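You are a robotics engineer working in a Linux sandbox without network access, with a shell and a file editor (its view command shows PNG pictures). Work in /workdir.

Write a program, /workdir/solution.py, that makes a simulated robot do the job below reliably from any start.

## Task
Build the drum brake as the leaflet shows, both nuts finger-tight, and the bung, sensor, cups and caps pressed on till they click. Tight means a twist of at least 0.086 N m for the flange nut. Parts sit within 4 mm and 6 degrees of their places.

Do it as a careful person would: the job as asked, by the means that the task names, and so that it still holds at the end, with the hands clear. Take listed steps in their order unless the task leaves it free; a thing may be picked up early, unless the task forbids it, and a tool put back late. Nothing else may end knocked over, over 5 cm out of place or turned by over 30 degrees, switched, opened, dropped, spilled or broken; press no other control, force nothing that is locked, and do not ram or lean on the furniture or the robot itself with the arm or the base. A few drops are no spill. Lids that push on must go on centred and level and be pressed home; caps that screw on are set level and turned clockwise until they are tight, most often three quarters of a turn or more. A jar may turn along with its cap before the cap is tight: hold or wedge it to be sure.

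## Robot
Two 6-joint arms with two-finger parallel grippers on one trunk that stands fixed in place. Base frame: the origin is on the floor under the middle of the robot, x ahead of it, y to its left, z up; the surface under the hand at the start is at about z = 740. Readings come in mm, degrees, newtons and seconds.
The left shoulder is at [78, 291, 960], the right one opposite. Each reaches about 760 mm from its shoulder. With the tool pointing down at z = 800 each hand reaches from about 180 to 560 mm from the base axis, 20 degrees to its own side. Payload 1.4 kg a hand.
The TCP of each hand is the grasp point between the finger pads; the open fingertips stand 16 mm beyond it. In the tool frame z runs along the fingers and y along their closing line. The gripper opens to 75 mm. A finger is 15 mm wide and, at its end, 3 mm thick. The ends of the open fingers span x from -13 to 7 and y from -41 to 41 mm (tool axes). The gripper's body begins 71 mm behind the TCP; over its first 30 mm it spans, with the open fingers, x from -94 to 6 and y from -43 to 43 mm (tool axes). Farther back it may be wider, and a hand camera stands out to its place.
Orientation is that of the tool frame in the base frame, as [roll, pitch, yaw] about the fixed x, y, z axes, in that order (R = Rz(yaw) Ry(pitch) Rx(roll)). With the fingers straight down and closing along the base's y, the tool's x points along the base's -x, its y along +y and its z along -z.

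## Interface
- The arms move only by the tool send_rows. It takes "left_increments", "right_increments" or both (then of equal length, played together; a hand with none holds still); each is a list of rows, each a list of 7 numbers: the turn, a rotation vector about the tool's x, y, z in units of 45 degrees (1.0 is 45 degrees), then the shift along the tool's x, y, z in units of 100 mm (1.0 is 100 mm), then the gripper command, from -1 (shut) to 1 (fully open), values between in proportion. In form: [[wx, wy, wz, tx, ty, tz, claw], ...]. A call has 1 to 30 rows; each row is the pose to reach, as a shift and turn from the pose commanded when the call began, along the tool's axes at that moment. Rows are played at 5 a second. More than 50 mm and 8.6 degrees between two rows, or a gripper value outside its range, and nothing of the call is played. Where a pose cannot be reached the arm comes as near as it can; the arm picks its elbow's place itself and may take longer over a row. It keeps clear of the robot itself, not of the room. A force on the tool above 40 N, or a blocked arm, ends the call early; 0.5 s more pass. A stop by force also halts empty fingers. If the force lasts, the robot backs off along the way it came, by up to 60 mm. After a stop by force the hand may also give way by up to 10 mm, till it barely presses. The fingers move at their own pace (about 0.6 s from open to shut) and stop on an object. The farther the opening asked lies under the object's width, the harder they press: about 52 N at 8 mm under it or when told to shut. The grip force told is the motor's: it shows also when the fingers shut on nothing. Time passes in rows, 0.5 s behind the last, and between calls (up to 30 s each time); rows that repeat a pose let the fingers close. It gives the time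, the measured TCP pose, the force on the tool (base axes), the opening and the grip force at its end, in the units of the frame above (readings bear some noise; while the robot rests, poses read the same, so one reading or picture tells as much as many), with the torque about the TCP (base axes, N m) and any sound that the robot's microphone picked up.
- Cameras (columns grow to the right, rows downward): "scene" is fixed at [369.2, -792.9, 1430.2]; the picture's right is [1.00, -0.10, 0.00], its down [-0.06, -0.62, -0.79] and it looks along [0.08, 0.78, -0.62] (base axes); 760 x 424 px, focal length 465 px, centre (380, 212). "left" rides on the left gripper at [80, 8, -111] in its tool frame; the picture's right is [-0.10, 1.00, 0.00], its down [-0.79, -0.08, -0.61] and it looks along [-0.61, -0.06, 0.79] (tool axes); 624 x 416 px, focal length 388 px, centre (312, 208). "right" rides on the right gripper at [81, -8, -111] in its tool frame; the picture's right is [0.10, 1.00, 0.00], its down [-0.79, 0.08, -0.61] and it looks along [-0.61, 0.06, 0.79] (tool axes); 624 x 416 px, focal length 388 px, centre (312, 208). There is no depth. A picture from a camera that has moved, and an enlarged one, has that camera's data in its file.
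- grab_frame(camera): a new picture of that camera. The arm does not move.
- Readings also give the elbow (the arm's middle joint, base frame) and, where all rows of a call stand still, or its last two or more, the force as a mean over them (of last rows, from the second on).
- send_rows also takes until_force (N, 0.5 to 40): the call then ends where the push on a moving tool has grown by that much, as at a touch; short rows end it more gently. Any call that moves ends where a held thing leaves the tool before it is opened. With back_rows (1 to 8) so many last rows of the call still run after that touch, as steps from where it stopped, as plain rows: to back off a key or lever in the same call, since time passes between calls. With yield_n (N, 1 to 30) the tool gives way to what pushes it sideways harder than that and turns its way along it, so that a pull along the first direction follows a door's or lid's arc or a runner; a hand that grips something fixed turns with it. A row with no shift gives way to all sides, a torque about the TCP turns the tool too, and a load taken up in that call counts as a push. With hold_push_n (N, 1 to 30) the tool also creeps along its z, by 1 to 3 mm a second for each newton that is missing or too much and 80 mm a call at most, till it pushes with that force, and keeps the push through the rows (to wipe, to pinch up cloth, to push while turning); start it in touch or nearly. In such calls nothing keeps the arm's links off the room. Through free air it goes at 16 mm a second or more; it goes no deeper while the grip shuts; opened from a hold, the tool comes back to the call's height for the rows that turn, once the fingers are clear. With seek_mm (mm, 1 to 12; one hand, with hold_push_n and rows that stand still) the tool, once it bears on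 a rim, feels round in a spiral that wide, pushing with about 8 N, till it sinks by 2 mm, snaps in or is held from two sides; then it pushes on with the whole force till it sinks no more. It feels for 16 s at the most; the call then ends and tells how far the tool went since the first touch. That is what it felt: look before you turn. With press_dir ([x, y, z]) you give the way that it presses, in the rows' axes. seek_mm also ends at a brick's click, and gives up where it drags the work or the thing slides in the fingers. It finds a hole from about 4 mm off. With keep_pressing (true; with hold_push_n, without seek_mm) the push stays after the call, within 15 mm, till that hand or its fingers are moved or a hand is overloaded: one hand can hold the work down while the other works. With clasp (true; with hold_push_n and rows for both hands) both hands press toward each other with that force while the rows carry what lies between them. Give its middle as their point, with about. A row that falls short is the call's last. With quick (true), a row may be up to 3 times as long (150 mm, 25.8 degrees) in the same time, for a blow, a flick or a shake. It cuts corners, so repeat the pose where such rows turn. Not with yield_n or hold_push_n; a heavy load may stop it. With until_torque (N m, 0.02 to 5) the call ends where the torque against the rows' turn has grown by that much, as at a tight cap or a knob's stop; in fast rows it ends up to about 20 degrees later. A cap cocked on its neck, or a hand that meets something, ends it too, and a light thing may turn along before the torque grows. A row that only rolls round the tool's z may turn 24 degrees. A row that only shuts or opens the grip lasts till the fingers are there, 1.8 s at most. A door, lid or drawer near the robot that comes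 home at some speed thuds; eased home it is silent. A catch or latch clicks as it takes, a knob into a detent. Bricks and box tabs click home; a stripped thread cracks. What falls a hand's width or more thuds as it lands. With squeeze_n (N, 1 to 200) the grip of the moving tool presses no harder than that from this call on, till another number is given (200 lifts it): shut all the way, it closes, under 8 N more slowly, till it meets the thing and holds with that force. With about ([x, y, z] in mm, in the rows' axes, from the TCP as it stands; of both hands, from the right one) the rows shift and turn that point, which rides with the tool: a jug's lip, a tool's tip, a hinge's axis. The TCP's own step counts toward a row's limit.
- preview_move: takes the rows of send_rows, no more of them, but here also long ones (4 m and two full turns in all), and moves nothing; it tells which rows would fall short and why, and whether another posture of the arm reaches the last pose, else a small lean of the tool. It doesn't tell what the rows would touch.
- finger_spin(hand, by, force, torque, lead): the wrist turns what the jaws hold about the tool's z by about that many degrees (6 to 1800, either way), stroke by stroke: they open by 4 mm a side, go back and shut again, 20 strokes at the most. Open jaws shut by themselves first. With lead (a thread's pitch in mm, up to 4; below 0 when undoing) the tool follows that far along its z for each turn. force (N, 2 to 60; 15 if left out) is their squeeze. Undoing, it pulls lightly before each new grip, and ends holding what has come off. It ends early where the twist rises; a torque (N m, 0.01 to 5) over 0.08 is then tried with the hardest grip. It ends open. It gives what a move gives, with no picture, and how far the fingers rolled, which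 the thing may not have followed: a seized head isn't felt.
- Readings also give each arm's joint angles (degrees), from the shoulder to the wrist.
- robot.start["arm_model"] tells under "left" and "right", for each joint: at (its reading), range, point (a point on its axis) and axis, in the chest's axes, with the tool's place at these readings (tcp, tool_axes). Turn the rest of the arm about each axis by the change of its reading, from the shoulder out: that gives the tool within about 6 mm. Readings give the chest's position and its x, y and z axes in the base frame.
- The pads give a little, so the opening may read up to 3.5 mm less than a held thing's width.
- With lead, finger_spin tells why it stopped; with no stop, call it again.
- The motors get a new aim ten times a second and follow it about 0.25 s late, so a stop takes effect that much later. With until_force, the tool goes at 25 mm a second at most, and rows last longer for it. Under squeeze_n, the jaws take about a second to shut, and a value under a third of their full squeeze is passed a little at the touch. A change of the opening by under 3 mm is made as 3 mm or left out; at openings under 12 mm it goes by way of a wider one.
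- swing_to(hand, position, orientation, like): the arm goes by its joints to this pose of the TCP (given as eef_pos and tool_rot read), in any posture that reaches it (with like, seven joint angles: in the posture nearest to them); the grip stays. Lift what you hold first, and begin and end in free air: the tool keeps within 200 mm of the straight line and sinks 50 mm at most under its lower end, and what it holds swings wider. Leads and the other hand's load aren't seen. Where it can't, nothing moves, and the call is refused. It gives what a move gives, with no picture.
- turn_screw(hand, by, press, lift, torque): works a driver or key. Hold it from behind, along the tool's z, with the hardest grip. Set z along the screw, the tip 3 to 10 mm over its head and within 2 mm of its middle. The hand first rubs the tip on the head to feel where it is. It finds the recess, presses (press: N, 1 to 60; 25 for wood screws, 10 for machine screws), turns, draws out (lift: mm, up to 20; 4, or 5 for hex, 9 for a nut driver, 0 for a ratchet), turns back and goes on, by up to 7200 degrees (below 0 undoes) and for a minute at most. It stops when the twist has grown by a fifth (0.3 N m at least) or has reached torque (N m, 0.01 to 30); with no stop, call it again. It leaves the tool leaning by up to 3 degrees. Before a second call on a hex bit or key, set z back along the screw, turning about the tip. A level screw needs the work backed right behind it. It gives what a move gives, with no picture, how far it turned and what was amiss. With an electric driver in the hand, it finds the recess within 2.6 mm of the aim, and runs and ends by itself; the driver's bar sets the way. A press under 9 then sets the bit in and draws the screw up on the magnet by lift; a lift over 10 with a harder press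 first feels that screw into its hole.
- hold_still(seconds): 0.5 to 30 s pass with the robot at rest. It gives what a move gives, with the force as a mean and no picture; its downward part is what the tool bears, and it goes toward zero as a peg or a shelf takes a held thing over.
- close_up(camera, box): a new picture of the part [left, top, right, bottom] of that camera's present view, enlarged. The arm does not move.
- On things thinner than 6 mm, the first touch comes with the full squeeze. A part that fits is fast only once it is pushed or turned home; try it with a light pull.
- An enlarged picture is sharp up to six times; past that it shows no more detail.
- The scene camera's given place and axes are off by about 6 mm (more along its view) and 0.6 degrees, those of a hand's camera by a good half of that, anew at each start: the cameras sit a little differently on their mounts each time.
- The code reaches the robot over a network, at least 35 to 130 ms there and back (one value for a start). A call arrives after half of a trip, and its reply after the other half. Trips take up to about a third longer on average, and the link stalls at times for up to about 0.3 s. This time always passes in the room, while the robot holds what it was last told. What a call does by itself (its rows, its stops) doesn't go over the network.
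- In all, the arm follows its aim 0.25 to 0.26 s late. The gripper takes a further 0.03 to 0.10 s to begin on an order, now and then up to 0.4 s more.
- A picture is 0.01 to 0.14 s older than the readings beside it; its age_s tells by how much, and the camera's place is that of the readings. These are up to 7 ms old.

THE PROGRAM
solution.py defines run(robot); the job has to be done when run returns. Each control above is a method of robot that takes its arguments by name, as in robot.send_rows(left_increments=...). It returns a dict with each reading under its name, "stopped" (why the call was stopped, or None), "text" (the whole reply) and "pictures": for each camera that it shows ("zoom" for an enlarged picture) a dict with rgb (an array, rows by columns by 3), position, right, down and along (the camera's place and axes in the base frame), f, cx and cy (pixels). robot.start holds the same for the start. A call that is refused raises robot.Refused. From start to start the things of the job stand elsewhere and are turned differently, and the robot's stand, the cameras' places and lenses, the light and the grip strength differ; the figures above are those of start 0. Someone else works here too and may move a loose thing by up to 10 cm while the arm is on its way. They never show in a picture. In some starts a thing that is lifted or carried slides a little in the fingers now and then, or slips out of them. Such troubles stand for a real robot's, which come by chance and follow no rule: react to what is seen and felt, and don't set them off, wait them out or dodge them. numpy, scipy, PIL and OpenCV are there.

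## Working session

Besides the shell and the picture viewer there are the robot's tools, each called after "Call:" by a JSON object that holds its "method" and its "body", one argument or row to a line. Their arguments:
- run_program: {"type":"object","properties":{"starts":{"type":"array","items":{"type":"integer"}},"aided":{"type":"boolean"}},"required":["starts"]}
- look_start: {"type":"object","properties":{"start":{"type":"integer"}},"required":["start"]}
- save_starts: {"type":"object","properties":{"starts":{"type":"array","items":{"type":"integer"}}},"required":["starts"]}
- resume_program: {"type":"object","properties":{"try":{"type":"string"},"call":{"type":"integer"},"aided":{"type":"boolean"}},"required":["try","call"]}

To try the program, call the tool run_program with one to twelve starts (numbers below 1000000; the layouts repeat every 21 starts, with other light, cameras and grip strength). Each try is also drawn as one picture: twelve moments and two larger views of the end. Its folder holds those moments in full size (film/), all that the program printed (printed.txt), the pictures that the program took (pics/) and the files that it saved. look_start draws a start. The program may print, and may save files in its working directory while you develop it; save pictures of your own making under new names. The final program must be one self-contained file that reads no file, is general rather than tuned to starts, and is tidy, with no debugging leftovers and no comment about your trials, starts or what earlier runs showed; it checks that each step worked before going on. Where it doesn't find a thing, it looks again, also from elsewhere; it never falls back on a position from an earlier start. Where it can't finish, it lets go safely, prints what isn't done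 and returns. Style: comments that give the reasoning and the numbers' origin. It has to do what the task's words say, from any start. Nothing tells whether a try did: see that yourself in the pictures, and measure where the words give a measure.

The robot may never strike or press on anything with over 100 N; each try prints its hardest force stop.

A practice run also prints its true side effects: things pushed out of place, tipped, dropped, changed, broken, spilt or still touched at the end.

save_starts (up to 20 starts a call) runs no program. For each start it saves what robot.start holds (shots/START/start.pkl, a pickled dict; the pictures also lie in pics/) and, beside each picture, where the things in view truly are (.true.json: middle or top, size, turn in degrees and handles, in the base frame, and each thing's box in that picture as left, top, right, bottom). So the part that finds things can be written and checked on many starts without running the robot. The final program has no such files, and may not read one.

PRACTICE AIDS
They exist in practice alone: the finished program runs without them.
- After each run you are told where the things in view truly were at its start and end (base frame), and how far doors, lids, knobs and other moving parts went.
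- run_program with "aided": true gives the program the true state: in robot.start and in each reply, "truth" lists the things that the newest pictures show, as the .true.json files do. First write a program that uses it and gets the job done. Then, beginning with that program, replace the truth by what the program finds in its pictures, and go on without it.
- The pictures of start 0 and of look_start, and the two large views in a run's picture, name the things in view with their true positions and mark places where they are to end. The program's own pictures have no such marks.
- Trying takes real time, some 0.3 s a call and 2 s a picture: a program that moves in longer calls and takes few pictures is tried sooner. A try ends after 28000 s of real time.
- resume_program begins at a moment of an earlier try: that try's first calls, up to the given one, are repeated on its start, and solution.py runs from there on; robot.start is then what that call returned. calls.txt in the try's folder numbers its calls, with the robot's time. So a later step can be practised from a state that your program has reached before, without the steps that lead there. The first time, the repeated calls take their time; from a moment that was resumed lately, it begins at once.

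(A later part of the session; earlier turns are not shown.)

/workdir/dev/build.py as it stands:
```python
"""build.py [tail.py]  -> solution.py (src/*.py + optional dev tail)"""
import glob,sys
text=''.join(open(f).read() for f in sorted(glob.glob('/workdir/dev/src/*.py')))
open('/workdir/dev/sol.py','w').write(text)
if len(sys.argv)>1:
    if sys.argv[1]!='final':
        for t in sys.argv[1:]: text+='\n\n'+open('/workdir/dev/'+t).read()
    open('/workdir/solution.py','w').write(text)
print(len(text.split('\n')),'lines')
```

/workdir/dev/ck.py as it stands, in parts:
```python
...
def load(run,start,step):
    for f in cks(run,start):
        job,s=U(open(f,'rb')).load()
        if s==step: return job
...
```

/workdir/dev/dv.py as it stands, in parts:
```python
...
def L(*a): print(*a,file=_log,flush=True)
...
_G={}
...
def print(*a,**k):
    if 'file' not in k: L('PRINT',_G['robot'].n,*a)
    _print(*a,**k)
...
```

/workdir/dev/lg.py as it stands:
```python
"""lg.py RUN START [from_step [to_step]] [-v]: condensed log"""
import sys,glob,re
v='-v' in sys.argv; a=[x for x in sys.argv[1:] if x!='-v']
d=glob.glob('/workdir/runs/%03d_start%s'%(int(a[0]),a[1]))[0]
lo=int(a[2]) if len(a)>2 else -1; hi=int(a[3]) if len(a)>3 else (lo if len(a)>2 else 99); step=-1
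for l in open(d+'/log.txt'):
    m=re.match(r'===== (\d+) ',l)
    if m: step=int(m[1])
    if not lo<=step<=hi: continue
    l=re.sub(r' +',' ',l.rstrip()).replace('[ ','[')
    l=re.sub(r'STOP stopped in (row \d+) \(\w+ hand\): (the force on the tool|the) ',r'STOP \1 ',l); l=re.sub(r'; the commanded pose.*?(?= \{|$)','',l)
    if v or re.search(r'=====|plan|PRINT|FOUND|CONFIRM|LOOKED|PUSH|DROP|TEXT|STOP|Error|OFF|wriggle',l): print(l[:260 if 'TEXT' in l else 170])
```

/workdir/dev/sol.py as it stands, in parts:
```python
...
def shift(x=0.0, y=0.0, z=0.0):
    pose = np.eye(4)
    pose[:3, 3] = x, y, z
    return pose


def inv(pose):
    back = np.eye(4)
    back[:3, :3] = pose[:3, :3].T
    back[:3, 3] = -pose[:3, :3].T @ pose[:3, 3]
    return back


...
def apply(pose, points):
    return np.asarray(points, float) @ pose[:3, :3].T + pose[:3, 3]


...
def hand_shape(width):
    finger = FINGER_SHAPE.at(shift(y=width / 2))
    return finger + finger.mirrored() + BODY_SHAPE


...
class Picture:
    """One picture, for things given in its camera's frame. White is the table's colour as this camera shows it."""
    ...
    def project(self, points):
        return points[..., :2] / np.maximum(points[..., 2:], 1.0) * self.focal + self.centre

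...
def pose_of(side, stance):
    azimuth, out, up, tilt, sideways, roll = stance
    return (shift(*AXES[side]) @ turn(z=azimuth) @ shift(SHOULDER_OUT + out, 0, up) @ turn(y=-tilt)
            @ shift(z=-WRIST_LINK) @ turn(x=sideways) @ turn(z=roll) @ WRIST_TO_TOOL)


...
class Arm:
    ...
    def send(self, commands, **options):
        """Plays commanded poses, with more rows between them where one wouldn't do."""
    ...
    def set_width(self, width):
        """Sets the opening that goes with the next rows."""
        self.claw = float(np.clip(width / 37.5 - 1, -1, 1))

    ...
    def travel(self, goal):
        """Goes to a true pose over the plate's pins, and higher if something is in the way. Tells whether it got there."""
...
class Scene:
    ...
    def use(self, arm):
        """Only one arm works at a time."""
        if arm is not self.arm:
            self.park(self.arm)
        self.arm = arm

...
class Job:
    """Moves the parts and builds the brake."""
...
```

```bash
cd /workdir/dev; cat t4.py; cat rr.py; ls /workdir/runs | tail -20; python3 lg.py 036 37 16 16 -v | head -80
```

```text
import pickle,glob,re,numpy as np
np.set_printoptions(suppress=True,precision=1,linewidth=200)
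for d in sorted(glob.glob('/workdir/runs/03[0156]_start*')):
    f=open(d+'/rec.pkl','rb'); i=0; L=open(d+'/log.txt').read().split('\n'); rows=[]
    while True:
        try: n,kw,r=pickle.load(f)
        except Exception: break
        if i==0 and d.endswith('36_start37'): print([(j['range']) for j in r['arm_model']['right']['joints']] if 'joints' in r['arm_model']['right'] else r['arm_model']['right'])
        if n=='send_rows':
            s=[k for k in kw if 'incre' in k][0][:-11]; j=r[s+'_joint angles']
            if j[3]<31.5:
                k=next((k for k,l in enumerate(L) if l.startswith('%d '%i)),None)
                if k and 'see' in L[k+1]: rows.append((j[3],i,s[0],j[1],re.sub(' +',' ',L[k])[:75],re.sub(' +',' ',L[k+1])[:60]))
        i+=1
    for x in sorted(rows)[:2]: print(d[-11:],*x)
"""rr.py RUN START n1 n2: raw calls"""
import sys,pickle,glob,numpy as np
np.set_printoptions(suppress=True,precision=2,linewidth=200)
d='/workdir/runs/%03d_start%s'%(int(sys.argv[1]),sys.argv[2])
f=open(d+'/rec.pkl','rb'); i=0; a,b=int(sys.argv[3]),int(sys.argv[4])
while i<=b:
    n,kw,r=pickle.load(f)
    if i>=a and n not in('close_up','grab_frame'):
        print('---',i,n,{k:v for k,v in kw.items() if 'incre' not in k})
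        for k,v in kw.items():
            if 'incre' in k: s=k[:-11]; print(np.array(v)*[45,45,45,100,100,100,1])
        print('\n'.join(l for l in r['text'].split('\n') if l.startswith(s) or not l.startswith(('left','right','chest'))))
    i+=1
034_start14
034_start15
034_start16
034_start18
034_start19
035_start1
035_start13
035_start14
035_start16
035_start18
035_start19
035_start2
035_start3
036_start27
036_start28
036_start29
036_start32
036_start33
036_start36
036_start37
===== 16 red spring
plan red spring [741.3 -272.0 740.0] 152 0 right cost 11.7 lean 52 w64 in 0 out 0 (array([45.9, -27.7, -24.2]), array([34.1, -42.0, -44.6])) (75, 75) RELAY [360.0 0.0]
774 travel l by [-266.5 353.8 79.4] miss [2.4 0.0 -2.1] 0.4 f[1.4 0.1 0.2] w27.5
775 travel r by [426.6 114.9 -126.6] miss [1.0 1.0 0.2] 0.7 f[-3.8 -1.2 0.6] w74.9
 see red spring q0.79 moved [10.4 -7.0 9.8 -0.6 1.2 -0.1]
777 glide r by [23.6 -16.2 -16.7] miss [7.7 -0.3 26.8] 5.2 f[-28.9 -1.7 17.7] w74.2 STOP row 4 passed its limit at 40 N (the readings are from after the
 see red spring q0.00
PRINT 778 red spring: it isn't where it was seen
779 travel r by [-117.8 -14.5 64.8] miss [-0.1 3.4 -3.6] 1.4 f[4.8 1.2 0.2] w74.9
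 see backing pl q0.00
781 travel r by [-41.6 -4.8 18.8] miss [-1.2 3.6 -4.5] 1.3 f[-3.0 -0.3 -0.2] w74.9
 see backing pl q0.00
FOUND red spring [725.4 -280.8 745.8] 152 0 score 0.39
783 travel r by [65.5 29.7 -38.4] miss [-2.1 1.3 -4.9] 0.6 f[2.5 0.2 0.7] w74.9
 see backing pl q0.00
 see red spring q0.81 moved [13.1 -0.5 -6.4 0.5 -0.5 -0.4]
 OFF [174.7 -299.0 -49.2 0.0 -0.1 -26.7]
785 travel r by [12.1 -64.3 -9.3] miss [-0.9 2.6 -3.8] 1.5 f[-4.2 -0.5 0.0] w74.9
 see backing pl q0.00
 see red spring q0.79 moved [-4.1 0.8 -6.6 0.5 -0.7 -0.3]
 OFF [174.9 -297.8 -49.2 0.0 -0.1 -26.8]
CONFIRM red spring True [741.6 -279.5 745.5] 151 0
LOOKED for red spring True calls 8 cpu 1
plan red spring [741.6 -279.6 739.8] 151 0 right cost 11.8 lean 52 w64 in 0 out 0 (array([46.0, -27.7, -24.0]), array([34.1, -42.0, -44.6])) (75, 75) RELAY [360.0 0.0]
787 travel r by [54.1 49.8 -31.2] miss [-3.0 -0.3 -5.7] 0.8 f[-3.8 -0.4 -0.2] w74.9
 see red spring q0.79 moved [2.6 0.0 0.8 -0.2 0.1 0.3]
789 glide r by [20.6 -8.2 -19.1] miss [7.6 -0.1 22.9] 4.0 f[-8.1 -1.2 10.4] w74.6
 see red spring q0.01
PRINT 790 red spring: it isn't where it was seen
791 travel r by [-117.7 -14.5 69.1] miss [-4.8 -0.7 -13.3] 3.6 f[4.5 0.9 -0.3] w74.9
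 see backing pl q0.00
793 travel r by [-36.9 -0.5 28.5] miss [-1.5 0.9 -3.0] 0.7 f[0.6 -1.0 -0.6] w74.9
 see backing pl q0.00
795 travel r by [87.8 1.7 -31.2] miss [-2.4 0.4 -0.5] 0.7 f[2.0 0.1 0.3] w74.9
 see backing pl q0.00
797 travel r by [-42.2 -1.7 19.5] miss [-1.4 1.2 -1.7] 0.7 f[3.5 0.0 -0.6] w74.9
 see backing pl q0.00
FOUND red spring [738.6 -278.0 745.8] 151 0 score 0.65
800 travel r by [40.0 34.9 -26.0] miss [-0.5 0.9 2.7] 0.9 f[-4.8 -0.6 -0.3] w74.9
 see backing pl q0.00
 see red spring q0.81 moved [4.5 -2.5 -2.4 0.2 -0.1 0.8]
 OFF [177.0 -298.1 -49.0 0.1 -0.1 -26.6]
802 travel r by [1.2 -65.8 -13.8] miss [-1.3 1.3 1.4] 0.3 f[-4.3 0.0 0.5] w74.9
 see backing pl q0.00
 see red spring q0.79 moved [-4.7 2.9 -4.4 0.3 -0.7 0.1]
 OFF [175.9 -296.3 -49.1 0.1 -0.1 -26.5]
CONFIRM red spring True [742.8 -278.0 745.6] 152 0
LOOKED for red spring True calls 13 cpu 16
plan red spring [742.8 -278.0 739.9] 152 0 right cost 12.0 lean 52 w64 in 0 out 0 (array([46.0, -27.6, -24.1]), array([33.7, -42.3, -45.2])) (75, 75) RELAY [360.0 0.0]
804 travel r by [50.1 54.6 -34.5] miss [-2.0 0.3 2.7] 0.7 f[-5.3 -1.3 1.4] w74.9
 see red spring q0.80 moved [1.5 1.7 1.2 -0.3 0.2 0.2]
806 glide r by [18.4 -7.0 -27.2] miss [15.1 3.9 26.1] 5.1 f[-7.9 0.5 13.3] w74.6
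 see red spring q0.00
PRINT 807 red spring: it isn't where it was seen
809 travel r by [-121.7 -20.7 65.8] miss [111.5 17.4 -85.6] 40.3 f[-12.1 -2.4 -1.9] w74.9 STOP row 2 passed its limit at 40 N (the readings are from after the
810 travel r by [-153.2 -18.8 100.8] miss [6.7 1.7 9.5] 3.6 f[4.9 0.3 -0.4] w74.9
 see backing pl q0.00
812 travel r by [79.6 1.2 -43.7] miss [-3.1 1.3 2.2] 0.7 f[-4.7 -0.5 0.6] w74.9
 see backing pl q0.00
814 travel r by [-41.6 -2.8 16.8] miss [-1.7 1.5 -0.2] 0.4 f[-0.7 0.1 0.1] w74.9
 see backing pl q0.00
FOUND red spring [743.4 -278.4 745.8] 152 0 score 0.65
817 travel r by [37.2 31.7 -34.3] miss [-3.6 0.1 3.1] 0.8 f[0.4 0.3 1.0] w74.9
 see backing pl q0.00
 see red spring q0.80 moved [0.0 -2.0 0.9 -0.1 0.1 -0.1]
 OFF [176.0 -298.3 -48.9 0.1 -0.1 -26.5]
819 travel r by [7.1 -64.3 -4.4] miss [-1.4 0.5 2.6] 0.3 f[-4.6 0.0 0.2] w74.9
 see backing pl q0.00
 see red spring q0.80 moved [-0.3 1.0 0.3 0.0 -0.0 0.0]
 OFF [175.9 -298.0 -48.9 0.1 -0.1 -26.6]
CONFIRM red spring True [742.8 -279.7 745.8] 152 0
LOOKED for red spring True calls 13 cpu 15
plan red spring [742.8 -279.7 740.0] 152 0 right cost 11.9 lean 52 w64 in 0 out 0 (array([46.1, -27.4, -23.8]), array([34.1, -42.0, -44.6])) (75, 75) RELAY [360.0 0.0]
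821 travel r by [57.0 51.5 -32.0] miss [-3.7 1.0 -0.7] 1.0 f[-3.5 -0.6 -0.2] w74.9
 see red spring q0.67 moved [5.3 0.6 6.9 -0.6 0.7 0.1]
823 glide r by [23.4 -8.8 -18.4] miss [5.2 1.2 17.7] 3.3 f[-7.6 -0.4 6.4] w74.6
 see red spring q0.02
PRINT 824 red spring: it isn't where it was seen
826 travel r by [-115.3 -15.8 73.9] miss [6.5 1.2 18.0] 3.0 f[0.5 0.1 -0.3] w74.9
 see backing pl q0.00
```

```bash
cd /workdir/dev; python3 rr.py 036 37 775 779; python3 rr.py 036 37 787 791; python3 t4.py | head -3
```

```text
--- 775 send_rows {}
[[   0.      0.      0.      0.      0.      0.      1.  ]
 [   0.      0.     -0.      0.      0.      0.      1.  ]
 [   0.      0.     -0.      0.      0.      0.      1.  ]
 [   0.      0.     -0.      0.      0.      0.      1.  ]
 [   2.39   -4.56   -0.24  -28.63    6.36   19.47    1.  ]
 [   4.36   -9.33   -0.22  -57.33   15.66   37.25    1.  ]
 [   5.87  -14.29    0.03  -85.72   27.89   53.31    1.  ]
 [   6.92  -19.39    0.54 -113.41   42.98   67.61    1.  ]
 [   7.48  -24.58    1.31 -140.04   60.82   80.17    1.  ]
 [   7.55  -29.83    2.32 -165.26   81.27   90.97    1.  ]
 [   7.13  -35.08    3.59 -188.72  104.12  100.07    1.  ]
 [   6.2   -40.29    5.12 -210.12  129.14  107.5     1.  ]
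 [   4.77  -45.41    6.9  -229.18  156.07  113.34    1.  ]
 [   2.84  -50.39    8.94 -245.66  184.61  117.68    1.  ]
 [   2.84  -50.39    8.94 -245.66  184.61  117.68    1.  ]
 [   2.84  -50.39    8.94 -274.36  198.85  121.24    1.  ]
 [   2.84  -50.39    8.94 -303.05  213.09  124.79    1.  ]
 [   2.84  -50.39    8.94 -331.75  227.33  128.35    1.  ]
 [   2.84  -50.39    8.94 -360.45  241.56  131.9     1.  ]
 [   2.84  -50.39    8.94 -360.45  241.56  131.9     1.  ]
 [   2.84  -50.39    8.94 -358.    240.72  155.05    1.  ]
 [   2.84  -50.39    8.94 -358.    240.72  155.05    1.  ]
 [   2.84  -50.39    8.94 -358.    240.72  155.05    1.  ]
 [   2.84  -50.39    8.94 -358.    240.72  155.05    1.  ]]
time_s: 1305.1
right_eef_pos: [736.4, -232.8, 816.8]
right_tool_rot: [171.6, 55.8, 148.7]
right_force: [-3.8, -1.2, 0.6]
right_mean force: [-4.96, -0.8, 0.56]
right_ft_torque: [0.04, -0.02, 0.04]
right_width: 74.9
right_grasp_force: 0.0
right_joint angles: [10.4, 72.7, 0.0, 41.8, 13.7, 115.8, 24.6]
right_elbow: [328.1, -250.9, 1038.9]
right joints allow a turn about the tool's z of: [90.0, -140.0]
--- 777 send_rows {}
[[  0.6   -1.25   0.16  -1.9  -10.76  31.3    1.  ]
 [  0.6   -1.25   0.16  -1.9  -10.76  31.3    1.  ]
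 [  0.6   -1.25   0.16  -1.9  -10.76  31.3    1.  ]
 [  0.6   -1.25   0.16  -1.9  -10.76  31.3    1.  ]]
time_s: 1306.8
right_eef_pos: [766.6, -252.6, 827.2]
right_tool_rot: [166.9, 61.0, 142.4]
right_force: [-28.9, -1.7, 17.7]
right_mean force: [-12.38, -1.52, 3.95]
right_ft_torque: [0.48, 0.04, 0.4]
right_width: 74.2
right_grasp_force: 0.0
right_joint angles: [8.8, 81.3, 0.0, 26.2, 14.7, 117.4, 23.3]
right_elbow: [338.1, -257.1, 1000.1]
right joints allow a turn about the tool's z of: [90.0, 0.0]
stops so far: 1, the hardest at 40 N
stopped in row 4 (right hand): the force on the tool passed its limit at 40 N (the readings are from after the stop); the commanded pose is now the measured one
--- 779 send_rows {}
[[   0.      0.      0.    -10.98   -0.24   -8.79    1.  ]
 [   0.     -0.      0.    -10.98   -0.24   -8.79    1.  ]
 [  -1.56    2.79   -2.98  -10.2    -6.39  -17.11    1.  ]
 [  -3.11    5.58   -5.95   -9.42  -12.54  -25.42    1.  ]
 [  -4.9     8.31   -8.67   -8.81  -18.66  -34.98    1.  ]
 [  -6.69   11.04  -11.38   -8.19  -24.77  -44.54    1.  ]
 [  -8.72   13.68  -13.81   -7.88  -30.75  -55.3     1.  ]
 [ -10.75   16.32  -16.23   -7.57  -36.72  -66.06    1.  ]
 [ -13.01   18.83  -18.36   -7.71  -42.43  -77.94    1.  ]
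 [ -15.27   21.35  -20.48   -7.84  -48.14  -89.83    1.  ]
 [ -17.75   23.7   -22.27   -8.54  -53.49 -102.77    1.  ]
 [ -20.23   26.06  -24.06   -9.24  -58.83 -115.71    1.  ]
 [ -20.23   26.06  -24.06   -9.24  -58.83 -115.71    1.  ]
 [ -20.23   26.06  -24.06   -9.24  -58.83 -115.71    1.  ]]
time_s: 1311.2
right_eef_pos: [650.2, -266.3, 880.5]
right_tool_rot: [179.3, 37.8, -176.7]
right_force: [4.8, 1.2, 0.2]
right_mean force: [3.91, 0.4, -0.03]
right_ft_torque: [0.0, 0.0, -0.01]
right_width: 74.9
right_grasp_force: 0.0
right_joint angles: [3.0, 51.9, 0.0, 57.7, 32.6, 89.1, -0.3]
right_elbow: [286.9, -288.0, 1123.0]
right joints allow a turn about the tool's z of: [120.0, -120.0]
stops so far: 1, the hardest at 40 N
--- 787 send_rows {}
[[  0.     0.     0.     0.     0.     0.     1.  ]
 [  0.     0.     0.     0.     0.     0.     1.  ]
 [  0.     0.     0.    16.43   8.62 -15.84   1.  ]
 [  0.     0.     0.    32.85  17.24 -31.68   1.  ]
 [  0.     0.     0.    49.28  25.86 -47.53   1.  ]
 [  0.     0.     0.    49.28  25.86 -47.53   1.  ]
 [  4.28   0.04   2.1   50.63  28.08 -43.44   1.  ]
 [  8.55  -0.32   4.24  50.38  30.67 -41.19   1.  ]
 [ 12.79  -1.07   6.42  50.35  33.24 -39.16   1.  ]
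 [ 16.97  -2.21   8.65  50.52  35.81 -37.39   1.  ]
 [ 21.06  -3.72  10.91  50.87  38.44 -35.94   1.  ]
 [ 25.06  -5.59  13.21  51.41  41.16 -34.85   1.  ]
 [ 28.93  -7.82  15.55  52.14  44.01 -34.16   1.  ]
 [ 32.65 -10.38  17.91  53.06  47.01 -33.92   1.  ]
 [ 36.22 -13.28  20.3   54.2   50.2  -34.18   1.  ]
 [ 36.22 -13.28  20.3   54.2   50.2  -34.18   1.  ]
 [ 36.22 -13.28  20.3   32.1   46.8  -10.64   1.  ]
 [ 36.22 -13.28  20.3    9.99  43.41  12.91   1.  ]
 [ 36.22 -13.28  20.3  -12.12  40.02  36.46   1.  ]
 [ 36.22 -13.28  20.3  -34.22  36.62  60.     1.  ]
 [ 36.22 -13.28  20.3  -34.22  36.62  60.     1.  ]
 [ 36.22 -13.28  20.3  -18.05  32.66  74.61   1.  ]
 [ 36.22 -13.28  20.3  -18.05  32.66  74.61   1.  ]
 [ 36.22 -13.28  20.3  -18.05  32.66  74.61   1.  ]
 [ 36.22 -13.28  20.3  -18.05  32.66  74.61   1.  ]]
time_s: 1330.8
right_eef_pos: [734.3, -243.5, 811.8]
right_tool_rot: [173.3, 56.7, 148.4]
right_force: [-3.8, -0.4, -0.2]
right_mean force: [-3.51, -0.45, 0.16]
right_ft_torque: [0.02, 0.01, 0.02]
right_width: 74.9
right_grasp_force: 0.0
right_joint angles: [10.0, 72.3, 0.0, 44.2, 11.5, 117.6, 24.3]
right_elbow: [327.0, -253.0, 1040.0]
right joints allow a turn about the tool's z of: [90.0, -140.0]
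stops so far: 1, the hardest at 40 N
--- 789 send_rows {}
[[-0.64  0.28 -0.07  3.84 -4.72 26.98  1.  ]
 [-0.64  0.28 -0.07  3.84 -4.72 26.98  1.  ]
 [-0.64  0.28 -0.07  3.84 -4.72 26.98  1.  ]
 [-0.64  0.28 -0.07  3.84 -4.72 26.98  1.  ]]
time_s: 1332.4
right_eef_pos: [762.9, -254.8, 817.5]
right_tool_rot: [168.3, 59.5, 144.1]
right_force: [-8.1, -1.2, 10.4]
right_mean force: [-4.41, -0.51, 2.77]
right_ft_torque: [0.27, -0.06, 0.23]
right_width: 74.6
right_grasp_force: 0.1
right_joint angles: [8.4, 81.3, 0.0, 27.2, 15.2, 116.3, 23.3]
right_elbow: [338.0, -259.0, 1000.0]
right joints allow a turn about the tool's z of: [90.0, -10.0]
stops so far: 1, the hardest at 40 N
--- 791 send_rows {}
[[   0.      0.      0.    -19.01    0.56  -14.12    1.  ]
 [   0.      0.     -0.    -19.01    0.56  -14.12    1.  ]
 [  -1.51    2.69   -2.91  -17.5    -5.65  -22.44    1.  ]
 [  -3.01    5.37   -5.82  -16.    -11.87  -30.75    1.  ]
 [  -4.75    7.99   -8.49  -14.66  -18.02  -40.21    1.  ]
 [  -6.49   10.61  -11.16  -13.31  -24.16  -49.66    1.  ]
 [  -8.45   13.13  -13.56  -12.26  -30.14  -60.22    1.  ]
 [ -10.42   15.66  -15.97  -11.2   -36.11  -70.77    1.  ]
 [ -12.61   18.05  -18.09  -10.54  -41.81  -82.36    1.  ]
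 [ -14.8    20.45  -20.21   -9.88  -47.5   -93.94    1.  ]
 [ -17.21   22.69  -22.03   -9.73  -52.83 -106.49    1.  ]
 [ -19.62   24.93  -23.85   -9.58  -58.16 -119.04    1.  ]
 [ -19.62   24.93  -23.85   -9.58  -58.16 -119.04    1.  ]
 [ -19.62   24.93  -23.85   -9.58  -58.16 -119.04    1.  ]]
time_s: 1336.1
right_eef_pos: [642.2, -272.6, 864.6]
right_tool_rot: [179.1, 32.9, -176.0]
right_force: [4.5, 0.9, -0.3]
right_mean force: [4.61, 0.15, -0.21]
right_ft_torque: [-0.01, -0.01, 0.04]
right_width: 74.9
right_grasp_force: 0.0
right_joint angles: [2.3, 55.6, 0.0, 52.4, 39.1, 88.2, -1.4]
right_elbow: [298.2, -289.9, 1109.0]
right joints allow a turn about the tool's z of: [120.0, -120.0]
stops so far: 1, the hardest at 40 N
/030_start0 18.5 600 r 73.1 600 glide r by [ 0.0 0.0 45.0] miss [-3.9 -4.8 -4.5] 1.4 f[ 1.4 1.1 -1.1] w  see backing pl q0.19
/030_start0 20.0 158 l 76.5 158 glide l by [ 0.0 0.0 45.0] miss [-3.7 1.3 -4.1] 0.1 f[ 3.1 -0.4 -0.9] w  see backing pl q0.08
/030_start5 27.7 845 l 68.0 845 glide l by [ 0.0 0.0 45.0] miss [ 1.4 -0.6 -2.1] 0.4 f[ 1.9 -1.1 0.1] w  see backing pl q0.72 moved [ 1.2 0.1 0.9 -0.1 -0.2 0.1]
```

```bash
cd /workdir/dev; cat mk.sh; ls -t *.py | head -40; cat dv.py; cat opt.py; cat ck.py
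```

```text
#!/bin/bash
# mk.sh LAST [RESUME_FILE]
cd /workdir/dev; echo "LAST=$1; RESUME='$2'" > opt.py; python3 build.py rec.py opt.py dv.py $3; python3 -m pyflakes ../solution.py 2>/dev/null | head
t4.py
t3.py
sol.py
opt.py
fp.py
dv.py
st3.py
gr.py
pq2.py
pq.py
rr.py
t.py
sw.py
t2.py
t1.py
ds.py
fnd.py
sv.py
st2.py
st.py
p6.py
ck.py
w4.py
w3.py
w2.py
w1.py
chk.py
lg.py
ed.py
rm.py
rk.py
j5.py
j4.py
j3.py
j2.py
j1.py
plt.py
rj.py
m_spr.py
replay.py
# ---- dev tail: logging, overlays, checkpoints
import os as _os, io as _io, sys as _sys
np.set_printoptions(suppress=True,precision=1,linewidth=220,floatmode='fixed')
_log=open('log.txt','w')
def L(*a): print(*a,file=_log,flush=True)
_KINDS={k.name:k for k in STEPS+[TRAY,PLATE,DISH]}
class _P(_pk.Pickler):
    def persistent_id(s,o):
        if isinstance(o,Kind): return 'K'+o.name
        if isinstance(o,Rec): return 'R'
        if isinstance(o,type) and globals().get(o.__name__) is o and o.__module__==__name__: return 'C'+o.__name__
class _U(_pk.Unpickler):
    def persistent_load(s,i): return _G['robot'] if i=='R' else globals()[i[1:]] if i[0]=='C' else _KINDS[i[1:]]
_G={}
def ckpt(job,step):
    for a in job.scene.arms: a.lens.layers={}
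    with open('ck_%03d.pkl'%_G['robot'].n,'wb') as f: _P(f).dump((job,step))
    L('#### ckpt call',_G['robot'].n,'step',step,'t',_G['robot'].t,'cpu %.0f'%_time.process_time(),'rss',_rss())
def _rss():
    import resource; return resource.getrusage(0).ru_maxrss//1000
def _wrap(cls,name,after=None,before=None):
    f=getattr(cls,name)
    def g(s,*a,**k):
        b=before(s,*a,**k) if before else None
        r=f(s,*a,**k)
        if after: after(s,r,b,*a,**k)
        return r
    setattr(cls,name,g)
def _meas(s,q,b,arm,pic,thing,*a,**k):
    d=to_twist(inv(b[0])@inv(arm.camera)@thing.place); d[:3]=thing.place[:3,:3]@d[:3]
    L('    see',thing.kind.name[:10],'q%.2f'%q,*(('moved',d) if np.abs(d).max()>.7 else ()))
    if not hasattr(pic,'img'): pic.img=(255*(pic.rgb/255.)**.7).astype(np.uint8); pic.num=_G['robot'].n
    if q:
        for x,y in np.round(Edges(pic,thing.kind.shape,inv(arm.camera)@thing.place,b[1],350).pixels).astype(int): pic.img[y,x]=(0,255,255) if thing.kind is PLATE else (255,0,255)
    cv2.imwrite('o_%04d.jpg'%pic.num,pic.img[...,::-1],[1,92])
_wrap(Scene,'measure',_meas,lambda s,arm,pic,thing,*a,**k:(inv(arm.camera)@thing.place,s.around(arm,thing.middle,thing.kind.size,thing)))
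def _sent(s,r,b,aim,**k):
    t=_G['robot'].last['text']
    extra=[l for l in t.split('\n') if not l.startswith(('left_','right_','left joints','right joints','chest','time_s','truth','stop')) and l.strip()]
    k={x:y for x,y in k.items() if x!='press_dir' and 'incre' not in x}
    _G['last']='f%s w%.1f'%(s.force,s.width)+(' STOP '+str(r)[:110] if r else '')+(' '+str(k) if k else '')+(' TEXT '+' | '.join(extra)[:400] if extra else '')
    if not _G.get('in'): L(_G['robot'].n,' send',s.side[0],s.tool[:3,3],'r%.0f tw%.2f'%(s.joints[5],s.twist),_G['last'])
_wrap(Arm,'act',_sent)
def _in(s,*a,**k): _G['in']=1; return s.tool
def _went(name):
    def after(s,r,b,goal,*a,**k):
        _G['in']=0; L(_G['robot'].n,'',name,s.side[0],'by',goal[:3,3]-b[:3,3],'miss',s.tool[:3,3]-goal[:3,3],'%.1f'%norm(to_twist(inv(goal)@s.tool)[3:]),_G['last'])
    return after
for _n in ('glide','travel','wriggle'): _wrap(Arm,_n,_went(_n),_in)
def _looked(s,r,b,arm,things,*a,**k):
    j=_G.get('job'); t=things[-1]
    if j and _G.get('seat') and t.kind is _G['seat'][0] and s.plate in things:
        p=inv(j.seat_of(*_G['seat']))@t.place
        p=min((p@x for x in t.kind.turns(1)),key=lambda p:abs(heading(p))); L('      OFF',to_twist(p))
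_wrap(Scene,'look',_looked)
_pm=plan_step
def plan_step(scene,thing,last):
    p=_pm(scene,thing,last); first=thing.pose
    L('plan',thing.kind.name,first[:3,3],'%.0f %.0f'%(heading(first),lean(first)),'NONE' if not p else '%s cost %.1f lean %.0f w%.0f in %.0f out %.0f'%(p.arm.side,p.cost,180-lean(p.grasp.tool),p.grasp.grip.width,norm(p.way_in),norm(p.way_out)),'' if not p else (stance_of(p.arm.side,first@p.first@p.grasp.tool)[3:],stance_of(p.arm.side,p.goal@p.last@p.grasp.tool)[3:]),p and p.openings,'RELAY %s'%p.goal[:2,3] if p and p.goal is not last else '')
    return p
_print=print
def print(*a,**k):
    if 'file' not in k: L('PRINT',_G['robot'].n,*a)
    _print(*a,**k)
def _took(s,t,b,one): L('FOUND',t.kind.name,t.middle,'%.0f %.0f'%(heading(t.pose),lean(t.pose)),'score %.2f'%one.score,'rough'*one.rough)
_wrap(Finder,'take',_took)
_wrap(Finder,'confirm',lambda s,r,b,t,m:L('CONFIRM',t.kind.name,r,t.middle,'%.0f %.0f'%(heading(t.pose),lean(t.pose))))
_wrap(Finder,'look_for',lambda s,r,b,k:L('LOOKED for',k.name,r,'calls',_G['robot'].n-b[0],'cpu %.0f'%(_time.process_time()-b[1])),lambda s,k:(_G['robot'].n,_time.process_time()))
_wrap(Job,'push_home',lambda s,r,b,t:L('PUSH_HOME',r))
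_ALL=[(k,s) for k in STEPS for s in k.seats]
class _Done(BaseException): pass
def _fitting(job,kind,seat):
    i=_ALL.index((kind,seat)); ckpt(job,i); _G['job']=job; _G['seat']=kind,seat; _G['step']=i
    if i>=LAST: raise _Done
    L('=====',i,kind.name)
def _fitted(job,ok,b,kind,seat):
    L('=====',ok,[to_twist(inv(job.scene.plate.pose@shift(*x.seat))@x.pose) for x in job.scene.things if x.seat==seat and x.kind is kind])
_wrap(Job,'fit',_fitted,_fitting)
_run=run
def run(robot):
    global Job
    robot=_G['robot']=Rec(robot)
    if RESUME:
        job,first=_U(open(RESUME,'rb')).load(); robot.n=int(RESUME.split('_')[-1][:-4])
        Finder.find_plate=Finder.survey=lambda s:None
        Job.__new__=lambda *a:job; Job.__init__=lambda *a:None
    try: _run(robot)
    except _Done: pass
    except Exception:
        import traceback; L(traceback.format_exc()); print(traceback.format_exc()[-700:])
    L('#### end call',robot.n,'t',robot.t,'cpu %.0f'%_time.process_time(),'rss',_rss())
LAST=20; RESUME=''
"""loads a checkpoint with the current sol.py"""
import sys,glob,pickle,sol
from rp import *
sys.modules['solution']=sol
_K={k.name:k for k in STEPS+[TRAY,PLATE,DISH]}
class U(pickle.Unpickler):
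    def persistent_load(s,i): return None if i=='R' else getattr(sol,i[1:]) if i[0]=='C' else _K[i[1:]]
def cks(run,start): return sorted(glob.glob('/workdir/runs/%03d_start%d/ck_*.pkl'%(run,start)),key=lambda f:int(f.split('_')[-1][:-4]))
def load(run,start,step):
    for f in cks(run,start):
        job,s=U(open(f,'rb')).load()
        if s==step: return job
ALL=[(k,s) for k in STEPS for s in k.seats]
```

```bash
cd /workdir/dev; cat src/30_vision.py; python3 - <<'E'
import pickle
f=open('/workdir/runs/036_start37/rec.pkl','rb'); n,kw,r=pickle.load(f)
import pprint; pprint.pprint(r['arm_model']['right'],width=200)
E
```

```text
# ---------------------------------------------------------------- seeing a shape in a picture

class Picture:
    """One picture, for things given in its camera's frame. White is the table's colour as this camera shows it."""

    def __init__(self, data, white):
        self.rgb, self.white = np.asarray(data["rgb"]), white
        self.focal, self.centre = data["f"], np.array([data["cx"], data["cy"]]) - 0.5
        self.size = np.array(self.rgb.shape[1::-1])
        self.layers = {}

    def project(self, points):
        return points[..., :2] / np.maximum(points[..., 2:], 1.0) * self.focal + self.centre

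    def rays(self, pixels):
        return np.insert((np.asarray(pixels, float) - self.centre) / self.focal, 2, 1.0, -1)

    def holds(self, pixels, margin=0):
        return ((pixels > margin) & (pixels < self.size - 1 - margin)).all(-1)

    def layer(self, key, make):
        if key not in self.layers:
            self.layers[key] = make()
        return self.layers[key]

    def smooth(self, blur):
        return self.layer(("smooth", blur), lambda: cv2.GaussianBlur(self.rgb.astype(np.float32), (0, 0), blur))

    def slopes(self, blur):
        """The colours' relative change across the blur's width, to the right and downwards."""
        return self.layer(("slopes", blur), lambda: [
            cv2.Sobel(np.log(self.smooth(blur) + 25), -1, *way, scale=blur / 4) for way in ((1, 0), (0, 1))])

    def likeness(self, paint):
        """How much each pixel looks like a paint, from 0 to 1. Shadows change the brightness far more than the hue."""
        def make():
            wanted = np.log(np.add(COLOURS[paint], 8) / np.add(COLOURS["table"], 8))
            miss = self.layer("log", lambda: np.log((self.smooth(0.7) + 8) / (self.white + 8))) - wanted
            bright = miss.mean(2)
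            hue = norm(miss - bright[..., None]) / TOLERANCES.get(paint, 0.025 + 0.27 * norm(wanted - wanted.mean()))
            return np.exp(-0.5 * (hue ** 2 + (bright / (2 if paint == "metal" else 0.45)) ** 2)).astype(np.float32)
        return self.layer(paint, make)

    def covered(self, shape):
        """The pixels that a shape covers."""
        mask = np.zeros(self.rgb.shape[:2], np.uint8)
        for triangle in np.clip(self.project(shape.triangles), -9000, 9000).round().astype(np.int32):
            cv2.fillConvexPoly(mask, triangle, 1)
        return mask


def sample(layer, pixels):
    """A layer's values at rows of pixels."""
    return cv2.remap(layer, pixels.astype(np.float32), None, cv2.INTER_LINEAR, borderMode=cv2.BORDER_REPLICATE)


def first_hit(picture, solid, pixels, ground):
    """Depth and paint of the nearest face behind each pixel; the ground's paint where there is none."""
    tri = solid.triangles
    keep = ((np.cross(tri[:, 1] - tri[:, 0], tri[:, 2] - tri[:, 0]) * tri[:, 0]).sum(1) < -1e-6) & (tri[..., 2].min(1) > 5)
    tri, paints = tri[keep], solid.paints[keep]
    corner = picture.project(tri)
    low, high = corner.min(1), corner.max(1)
    # Pair each triangle with the pixels in its range of columns, then weed the pairs out.
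    order = np.argsort(pixels[:, 0])
    first, last = (np.searchsorted(pixels[order, 0], side[:, 0]) for side in (low, high))
    face = np.repeat(np.arange(len(tri)), last - first)
    point = order[np.arange(len(face)) + np.repeat(last - np.cumsum(last - first), last - first)]
    keep = (pixels[point, 1] >= low[face, 1]) & (pixels[point, 1] <= high[face, 1])
    face, point = face[keep], point[keep]
    away = corner[face] - pixels[point, None]
    b, c = np.roll(away, -1, 1), np.roll(away, -2, 1)
    share = b[..., 0] * c[..., 1] - b[..., 1] * c[..., 0]
    share /= share.sum(1, keepdims=True) - 1e-12
    keep = (share > -1e-6).all(1)
    face, point = face[keep], point[keep]
    found = 1 / (share[keep] / tri[face, :, 2]).sum(1)
    order = np.argsort(-found)
    depth, paint = np.full(len(pixels), 1e6), np.full(len(pixels), PAINTS.index(ground))
    depth[point[order]], paint[point[order]] = found[order], paints[face[order]]
    return depth, paint


class Edges:
    """Points along the edges of a shape that a picture should show, with the colour step expected across each."""

    def __init__(self, picture, shape, pose, others=None, most=500, ground="table"):
        seen = shape.at(pose)
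        facing = (seen.normals * seen.lines[:, :1]).sum(-1)
        ends = picture.project(seen.lines)
        length = norm(ends[:, 1] - ends[:, 0])
        length *= (facing[:, 0] * facing[:, 1] <= 0) & (seen.lines[..., 2].min(1) > 20) & picture.holds(ends, -100).any(1)
        total = np.cumsum(length)
        self.gap = max(2.0, total[-1] / most)
        marks = np.arange(self.gap / 2, total[-1], self.gap)
        line = np.searchsorted(total, marks)
        along = seen.lines[line, 1] - seen.lines[line, 0]
        points = seen.lines[line, 1] - ((total[line] - marks) / length[line])[:, None] * along
        pixels = picture.project(points)
        normals = unit(ends[line, 1] - ends[line, 0])[:, ::-1] * (1, -1)
        depth, paint = (a.reshape(3, -1) for a in first_hit(
            picture, seen if others is None else seen + others,
            np.concatenate([pixels - 1.2 * normals, pixels + 1.2 * normals, pixels]), ground))
        keep = picture.holds(pixels, 3) & (depth[2] > points[:, 2] - 0.4)
        if shape.paints[0] != PAINTS.index("finger"):
            keep &= (paint[:2] != PAINTS.index("finger")).all(0)
        self.picture, self.pixels, self.normals = picture, pixels[keep], normals[keep]
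        self.points, self.tangents = apply(inv(pose), points[keep]), unit(along[keep]) @ pose[:3, :3]
        self.paints = paint[:2, keep].T
        # The colours that tell are its own and the ground's.
        own = np.isin(self.paints, shape.paints) & (np.abs(depth[:2] - points[:, 2]) < 4).T[keep]
        self.telling = own | (self.paints == PAINTS.index(ground))
        colours = np.log(PALETTE[self.paints] + 20)
        step = colours[:, 1] - colours[:, 0]
        self.steps = unit(step) * ((norm(step) > 0.6) & (self.paints != PAINTS.index("metal")).all(1))[:, None]

    def __len__(self):
        return len(self.points)

    def search(self, reach, blur):
        """The best few edge crossings within reach of each point: their offsets (pixels) and strengths (0 to 1)."""
        strides = np.arange(-int(reach / blur) - 2, int(reach / blur) + 3) * blur
        grid = self.pixels[:, None] + strides[:, None] * self.normals[:, None]
        along = self.normals[:, None, ::-1] * (1.5 * blur, -1.5 * blur)
        colour = sum(sample(self.picture.smooth(blur), grid + k * along) for k in (-1, 0, 1)) / 3
        slope = (colour[:, 2:] - colour[:, :-2]) / (colour[:, 1:-1] + 25)
        score = np.where(self.steps.any(1)[:, None], (slope * self.steps[:, None]).sum(-1), norm(slope))
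        before, here, after = score[:, :-2], score[:, 1:-1], score[:, 2:]
        offset = strides[2:-2] + blur * np.clip((before - after) / (2 * (before - 2 * here + after) - 1e-9), -0.5, 0.5)
        # Grain gives slopes of about 0.02, the weakest true edges 0.05, most of them 0.2 and more.
        strength = np.where((here > before) & (here >= after) & (here > 0.02), here ** 2 / (here ** 2 + 0.1 ** 2), 0)
        best = np.argsort(-strength, 1)[:, :5]
        self.offset, self.strength = (np.take_along_axis(a, best, 1) for a in (offset, strength))

    def slope(self, pose):
        """How the points move across their edges, in pixels, with a twist of the pose."""
        points = apply(pose, self.points)
        pull = np.c_[self.normals, -(self.normals * points[:, :2]).sum(1) / points[:, 2]] * self.picture.focal / points[:, 2:]
        pull = pull @ pose[:3, :3]
        return np.c_[pull, np.cross(self.points, pull) * np.pi / 180]

    def match(self, pose, sigma):
        """How far each point lies from its likely crossing at this pose, and how sure that is."""
        moved = ((self.picture.project(apply(pose, self.points)) - self.pixels) * self.normals).sum(1)
        miss = self.offset - moved[:, None]
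        weight = self.strength * np.exp(-0.5 * (miss / sigma) ** 2)
        total = weight.sum(1)
        return (weight * miss).sum(1) / (total + 1e-9), total / (total + 0.15)

    def alignment(self):
        """From -1 to 1, how well the picture's slopes run across the edges, however faint they are."""
        right, down = (sample(layer, self.pixels[None])[0] for layer in self.picture.slopes(1.0))
        x, y = self.normals.T[..., None]
        across, along = norm(right * x + down * y) ** 2, norm(right * y - down * x) ** 2
        return ((across - along) / (across + along + 0.03 ** 2)).mean()

    def agreement(self, picture, poses, blur, count, hidden=None):
        """For each of many poses, how well so many of the points meet the edges and colours that they should."""
        chosen = np.linspace(0, len(self), min(count, len(self)), endpoint=False).astype(int)
        turned = poses[:, :3, :3].transpose(0, 2, 1).astype(np.float32)
        points = self.points[chosen].astype(np.float32) @ turned + poses[:, None, :3, 3].astype(np.float32)
        pixels = picture.project(points)
        ways = unit(picture.project(points + self.tangents[chosen].astype(np.float32) @ turned) - pixels)
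        right, down = (sample(layer, pixels) for layer in picture.slopes(blur))
        across, along = right * ways[..., 1:] - down * ways[..., :1], right * ways[..., :1] + down * ways[..., 1:]
        steps = self.steps[chosen]
        score = np.where(steps.any(1), (across * steps).sum(-1), norm(across)) - 0.7 * norm(along)
        score = np.maximum(score / (np.abs(score) + 0.12), -0.2)
        for side, sign in enumerate((-2.0, 2.0)):
            paints, telling = self.paints[chosen, side], self.telling[chosen, side]
            for paint in set(paints[telling]):
                some = telling & (paints == paint)
                beside = pixels[:, some] + ways[:, some, ::-1] * (sign, -sign)
                score[:, some] += 0.5 * (sample(picture.likeness(PAINTS[paint]), beside) - 0.5)
        seen = picture.holds(pixels, 2)
        if hidden is not None:
            seen &= sample(hidden, pixels) == 0
        return (score * seen).sum(1) / np.maximum(seen.sum(1), 0.8 * len(chosen))


@dataclass
class Fit:
    pose: np.ndarray
    information: np.ndarray   # about a twist of the pose, from this picture alone
    quality: float            # the share of the edges that were found
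    length: float             # of the edges in view, in pixels


# Fixed draws from a normal distribution, to try out the poses that an estimate leaves open.
DRAWS = np.random.default_rng(0).standard_normal((1500, 6))


def fit_shape(picture, shape, pose, cov, others=None, ground="table"):
    """Fits a shape's edges to a picture, starting from a pose with a covariance. None if it is out of sight."""
    prior, stiffness = pose, np.linalg.inv(cov)
    edges = Edges(picture, shape, pose, others, ground=ground)
    if len(edges) < 12:
        return None
    slope = edges.slope(pose)
    doubt = np.sqrt((slope @ cov * slope).sum(1).mean())
    # Where neighbouring edges could be mistaken for each other, first try many poses, in ever finer rounds.
    best, root, scale = np.zeros((1, 6)), np.linalg.cholesky(cov), 1.4
    while doubt * scale > 2:
        tries = best[np.arange(len(DRAWS)) % len(best)] + scale * DRAWS
        blur = float(np.clip(np.round(doubt * scale / 6), 1, 4))
        score = edges.agreement(picture, prior @ from_twists(tries @ root.T), blur, 70) - 0.004 * (tries ** 2).sum(1)
        best, scale = tries[np.argsort(-score)[:6]], scale / 3
        pose = prior @ from_twist(root @ best[0])
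    for reach in (5, 3):
        if reach == 3 or pose is not prior:
            edges = Edges(picture, shape, pose, others, ground=ground)
        if len(edges) < 12:
            return None
        edges.search(1.5 * reach, 1.0)
        for sigma in np.geomspace(reach / 2, 0.9, 5):
            (miss, weight), slope = edges.match(pose, sigma), edges.slope(pose)
            # Points that lie closer than 16 pixels share their errors.
            weight = weight * min(edges.gap / 16, 1) / sigma ** 2
            information = slope.T @ (slope * weight[:, None])
            pose = pose @ from_twist(np.linalg.solve(
                information + stiffness, slope.T @ (weight * miss) - stiffness @ to_twist(inv(prior) @ pose)))
    return Fit(pose, information, edges.match(pose, 1.0)[1].mean(), len(edges) * edges.gap)


@lru_cache(maxsize=None)
def outline_from(kind, way, ground):
    """A kind's edges as they show from a direction in its own frame."""
    along = -unit(np.array(way, float))
    right = unit(np.cross(along, (0.6, 0.8, 0.01)))
    pose = shift(z=400)
    pose[:3, :3] = right, np.cross(along, right), along
    blank = Picture(dict(rgb=np.zeros((416, 624, 0)), f=600.0, cx=312, cy=208), None)
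    return Edges(blank, kind.shape, pose, None, 200, ground)


def propose(picture, camera, kind, rest, ground, wanted, hidden, most, spot=None):
    """The likeliest poses of a part that rests like so on some level, with a spot of it over the wanted pixels."""
    spot = apply(rest, (0, 0, kind.shape.corners[:, 2].mean()) if spot is None else spot)
    size = norm((apply(rest, kind.shape.corners) - spot)[:, :2]).max()
    pixel = (camera[2, 3] - spot[2]) / picture.focal
    # The steps shift its edges by no more than the blur's width.
    blur = 3 if kind is DISH else 2 if size > 20 else 1
    stride = blur + 1
    period = 360 if lean(rest) % 180 > 1 else 360 / kind.symmetry if kind.symmetry else 1
    yaws = np.linspace(0, period, int(np.ceil(np.radians(period) * size / pixel / (2 * stride))), endpoint=False)
    # Only the places where its colour shows best are tried.
    colour = picture.likeness(kind.paint) * (1 - picture.likeness("table")) * (hidden == 0)
    colour = cv2.blur(colour, (int(14 / pixel) | 1,) * 2) * wanted
    if kind.paint == "metal" and ground == "table":   # next to no colour at all, so the open table around it has to tell
        around = cv2.blur(np.maximum(picture.likeness("table"), hidden * 0.6), (int(50 / pixel) | 1,) * 2)
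        colour *= around > 0.35
    colour = colour[::stride, ::stride]
    pixels = np.argwhere(colour > 0.03)[np.argsort(-colour[colour > 0.03])][:120000 // len(yaws), ::-1] * stride
    rays = picture.rays(pixels) @ camera[:3, :3].T
    places = camera[:3, 3] + rays * (spot[2] - camera[2, 3]) / rays[:, 2:]
    if not len(places):
        return []
    turned = np.array([turn(z=yaw) @ shift(*-spot[:2]) @ rest for yaw in yaws])
    place, yaw = np.divmod(np.arange(len(places) * len(yaws)), len(yaws))
    # A few points weed out most poses; the rest get more.
    for count, share in ((10, 0.05), (60, 1.0)):
        poses = turned[yaw]
        poses[:, :2, 3] += places[place, :2]
        ways = np.round(2.5 * unit(((camera[:3, 3] - poses[:, :3, 3])[:, None] @ poses[:, :3, :3])[:, 0])).astype(int)
        keys, score = ways @ (100, 10, 1), np.zeros(len(poses))
        for key in np.unique(keys):
            group = np.flatnonzero(keys == key)
            edges = outline_from(kind, tuple(ways[group[0]]), ground)
            for some in np.array_split(group, len(group) * count // 50000 + 1):
                score[some] = edges.agreement(picture, inv(camera) @ poses[some], blur, count, hidden)
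        best = np.argsort(-score)[:int(len(score) * share) + 300]
        place, yaw, poses, score = place[best], yaw[best], poses[best], score[best]
    found = []
    while len(score) and len(found) < most and score[0] > 0.15:
        found.append(poses[0].copy())
        apart = norm(places[place, :2] - places[place[0], :2]) > min(size, 15)
        place, poses, score = place[apart], poses[apart], score[apart]
    return found
{'at': [28.0, 10.35, 0.0, 92.15, 77.04, 89.64, 27.79],
 'axis': [[0.0, 0.0, 1.0], [-0.4695, 0.8829, 0.0], [0.0, 0.0, 0.0], [-0.4695, 0.8829, 0.0], [-0.4695, 0.8829, 0.0], [-0.8829, -0.4695, -0.0079], [0.0041, 0.0092, -1.0]],
 'point': [[60.0, -300.0, -40.9], [77.6, -290.6, 0.0], [77.6, -290.6, 0.0], [119.5, -268.3, 259.7], [342.2, -149.9, 265.2], [377.6, -131.1, 191.6], [342.9, -149.3, 155.9]],
 'range': [[-148.0, 173.0], [-88.0, 118.0], [0.0, 0.0], [2.0, 175.0], [-88.0, 88.0], [2.0, 178.0], [-118.0, 118.0]],
 'slides': [False, False, False, False, False, False, False],
 'tcp': [299.4, -148.3, 24.8],
 'tool_axes': [[-1.0, -0.0038, -0.0041], [-0.0038, 1.0, 0.0092], [0.0041, 0.0092, -1.0]]}
```

```bash
cd /workdir/dev; cat rec.py; ls /workdir/runs/036_start37/ck_*; cat > x1.py <<'E'

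def _exp(job):
    sc=job.scene; arm=sc.arms[1]; robot=arm.robot
    sc.use(arm); arm.set_width(75)
    ims=[]
    def shot(tag):
        r=robot.last; j=r['right_joint angles']
        d=robot.grab_frame(camera='scene')['pictures']['scene'] if not ims else _G['d']
        _G['d']=d
        cam=shift(*d['position']); cam[:3,:3]=np.c_[d['right'],d['down'],d['along']]
        p=Picture(d,None).project(apply(inv(cam),arm.reading[:3,3]+(-60,0,30)))
        z=robot.close_up(camera='scene',box=[float(x) for x in (p[0]-110,p[1]-62,p[0]+110,p[1]+62)])['pictures']['zoom']
        pic=Picture(z,None); img=pic.rgb.copy()
        for a,b in pic.project(apply(inv(cam)@arm.reading,hand_shape(75).lines)): cv2.line(img,tuple(a.astype(int)),tuple(b.astype(int)),(255,0,255),1)
        cv2.putText(img,'%s sh%.0f el%.1f f%s'%(tag,j[1],j[3],arm.force),(5,20),0,.6,(255,0,0),2)
        ims.append(img); L(tag,j,arm.force,arm.reading[:3,3],arm.command[:3,3],r['stopped'])
    for up,tilt in ((110,52),(60,52)):
        for k,S in enumerate((500,508,511,513,515,516)):
            st=np.array([8,np.sqrt(S*S-up*up),up,tilt,-26,-24.])
            if k==0: arm.travel(pose_of('right',st))
            arm.send([pose_of('right',st)],until_force=15); shot('S%d up%d'%(S,up))
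    cv2.imwrite('exp.png',np.vstack([np.hstack([cv2.resize(x,(570,318)) for x in ims[i:i+3]]) for i in range(0,12,3)])[...,::-1])
    raise _Done
Job.build=_exp
E
python3 - <<'E'
import sys; sys.path.insert(0,'/workdir/dev')
from sol import *
for up in (110,60):
    print(pose_of('right',[8,np.sqrt(513**2-up*up),up,52,-26,-24.])[:3,3])
E
```

```text
import pickle as _pk, time as _time
class Rec:
    """dev only: records every reply"""
    def __init__(s,robot):
        s.robot=robot; s.start=robot.start; s.Refused=robot.Refused; s.n=0; s.t=0; s.f=open('rec.pkl','wb'); s.put('start',{},robot.start)
    def put(s,name,kw,r):
        r=dict(r)
        if r.get('pictures'): r['pictures']={k:dict(p,rgb=cv2.imencode('.png',p['rgb'])[1].tobytes()) for k,p in r['pictures'].items()}
        _pk.dump((name,kw,r),s.f); s.f.flush()
    def __getattr__(s,name):
        def call(**kw):
            r=getattr(s.robot,name)(**kw); s.n+=1; s.last=r; s.t=r.get("time_s",s.t); s.put(name,kw,r); return r
        return call
/workdir/runs/036_start37/ck_080.pkl
/workdir/runs/036_start37/ck_118.pkl
/workdir/runs/036_start37/ck_146.pkl
/workdir/runs/036_start37/ck_168.pkl
/workdir/runs/036_start37/ck_190.pkl
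/workdir/runs/036_start37/ck_214.pkl
/workdir/runs/036_start37/ck_239.pkl
/workdir/runs/036_start37/ck_262.pkl
/workdir/runs/036_start37/ck_348.pkl
/workdir/runs/036_start37/ck_541.pkl
/workdir/runs/036_start37/ck_585.pkl
/workdir/runs/036_start37/ck_612.pkl
/workdir/runs/036_start37/ck_652.pkl
/workdir/runs/036_start37/ck_681.pkl
/workdir/runs/036_start37/ck_705.pkl
/workdir/runs/036_start37/ck_750.pkl
/workdir/runs/036_start37/ck_773.pkl
[ 739.76177607 -261.72925863  895.66466032]
[ 748.09120413 -260.55863386  845.66466032]
```

```bash
cd /workdir/dev; sed -i 's/((110,52),(60,52))/((150,52),(85,52))/' x1.py; ./mk.sh 20 /workdir/runs/036_start37/ck_773.pkl x1.py; tail -5 ../solution.py
```

```text
2203 lines
            if k==0: arm.travel(pose_of('right',st))
            arm.send([pose_of('right',st)],until_force=15); shot('S%d up%d'%(S,up))
    cv2.imwrite('exp.png',np.vstack([np.hstack([cv2.resize(x,(570,318)) for x in ims[i:i+3]]) for i in range(0,12,3)])[...,::-1])
    raise _Done
Job.build=_exp
```

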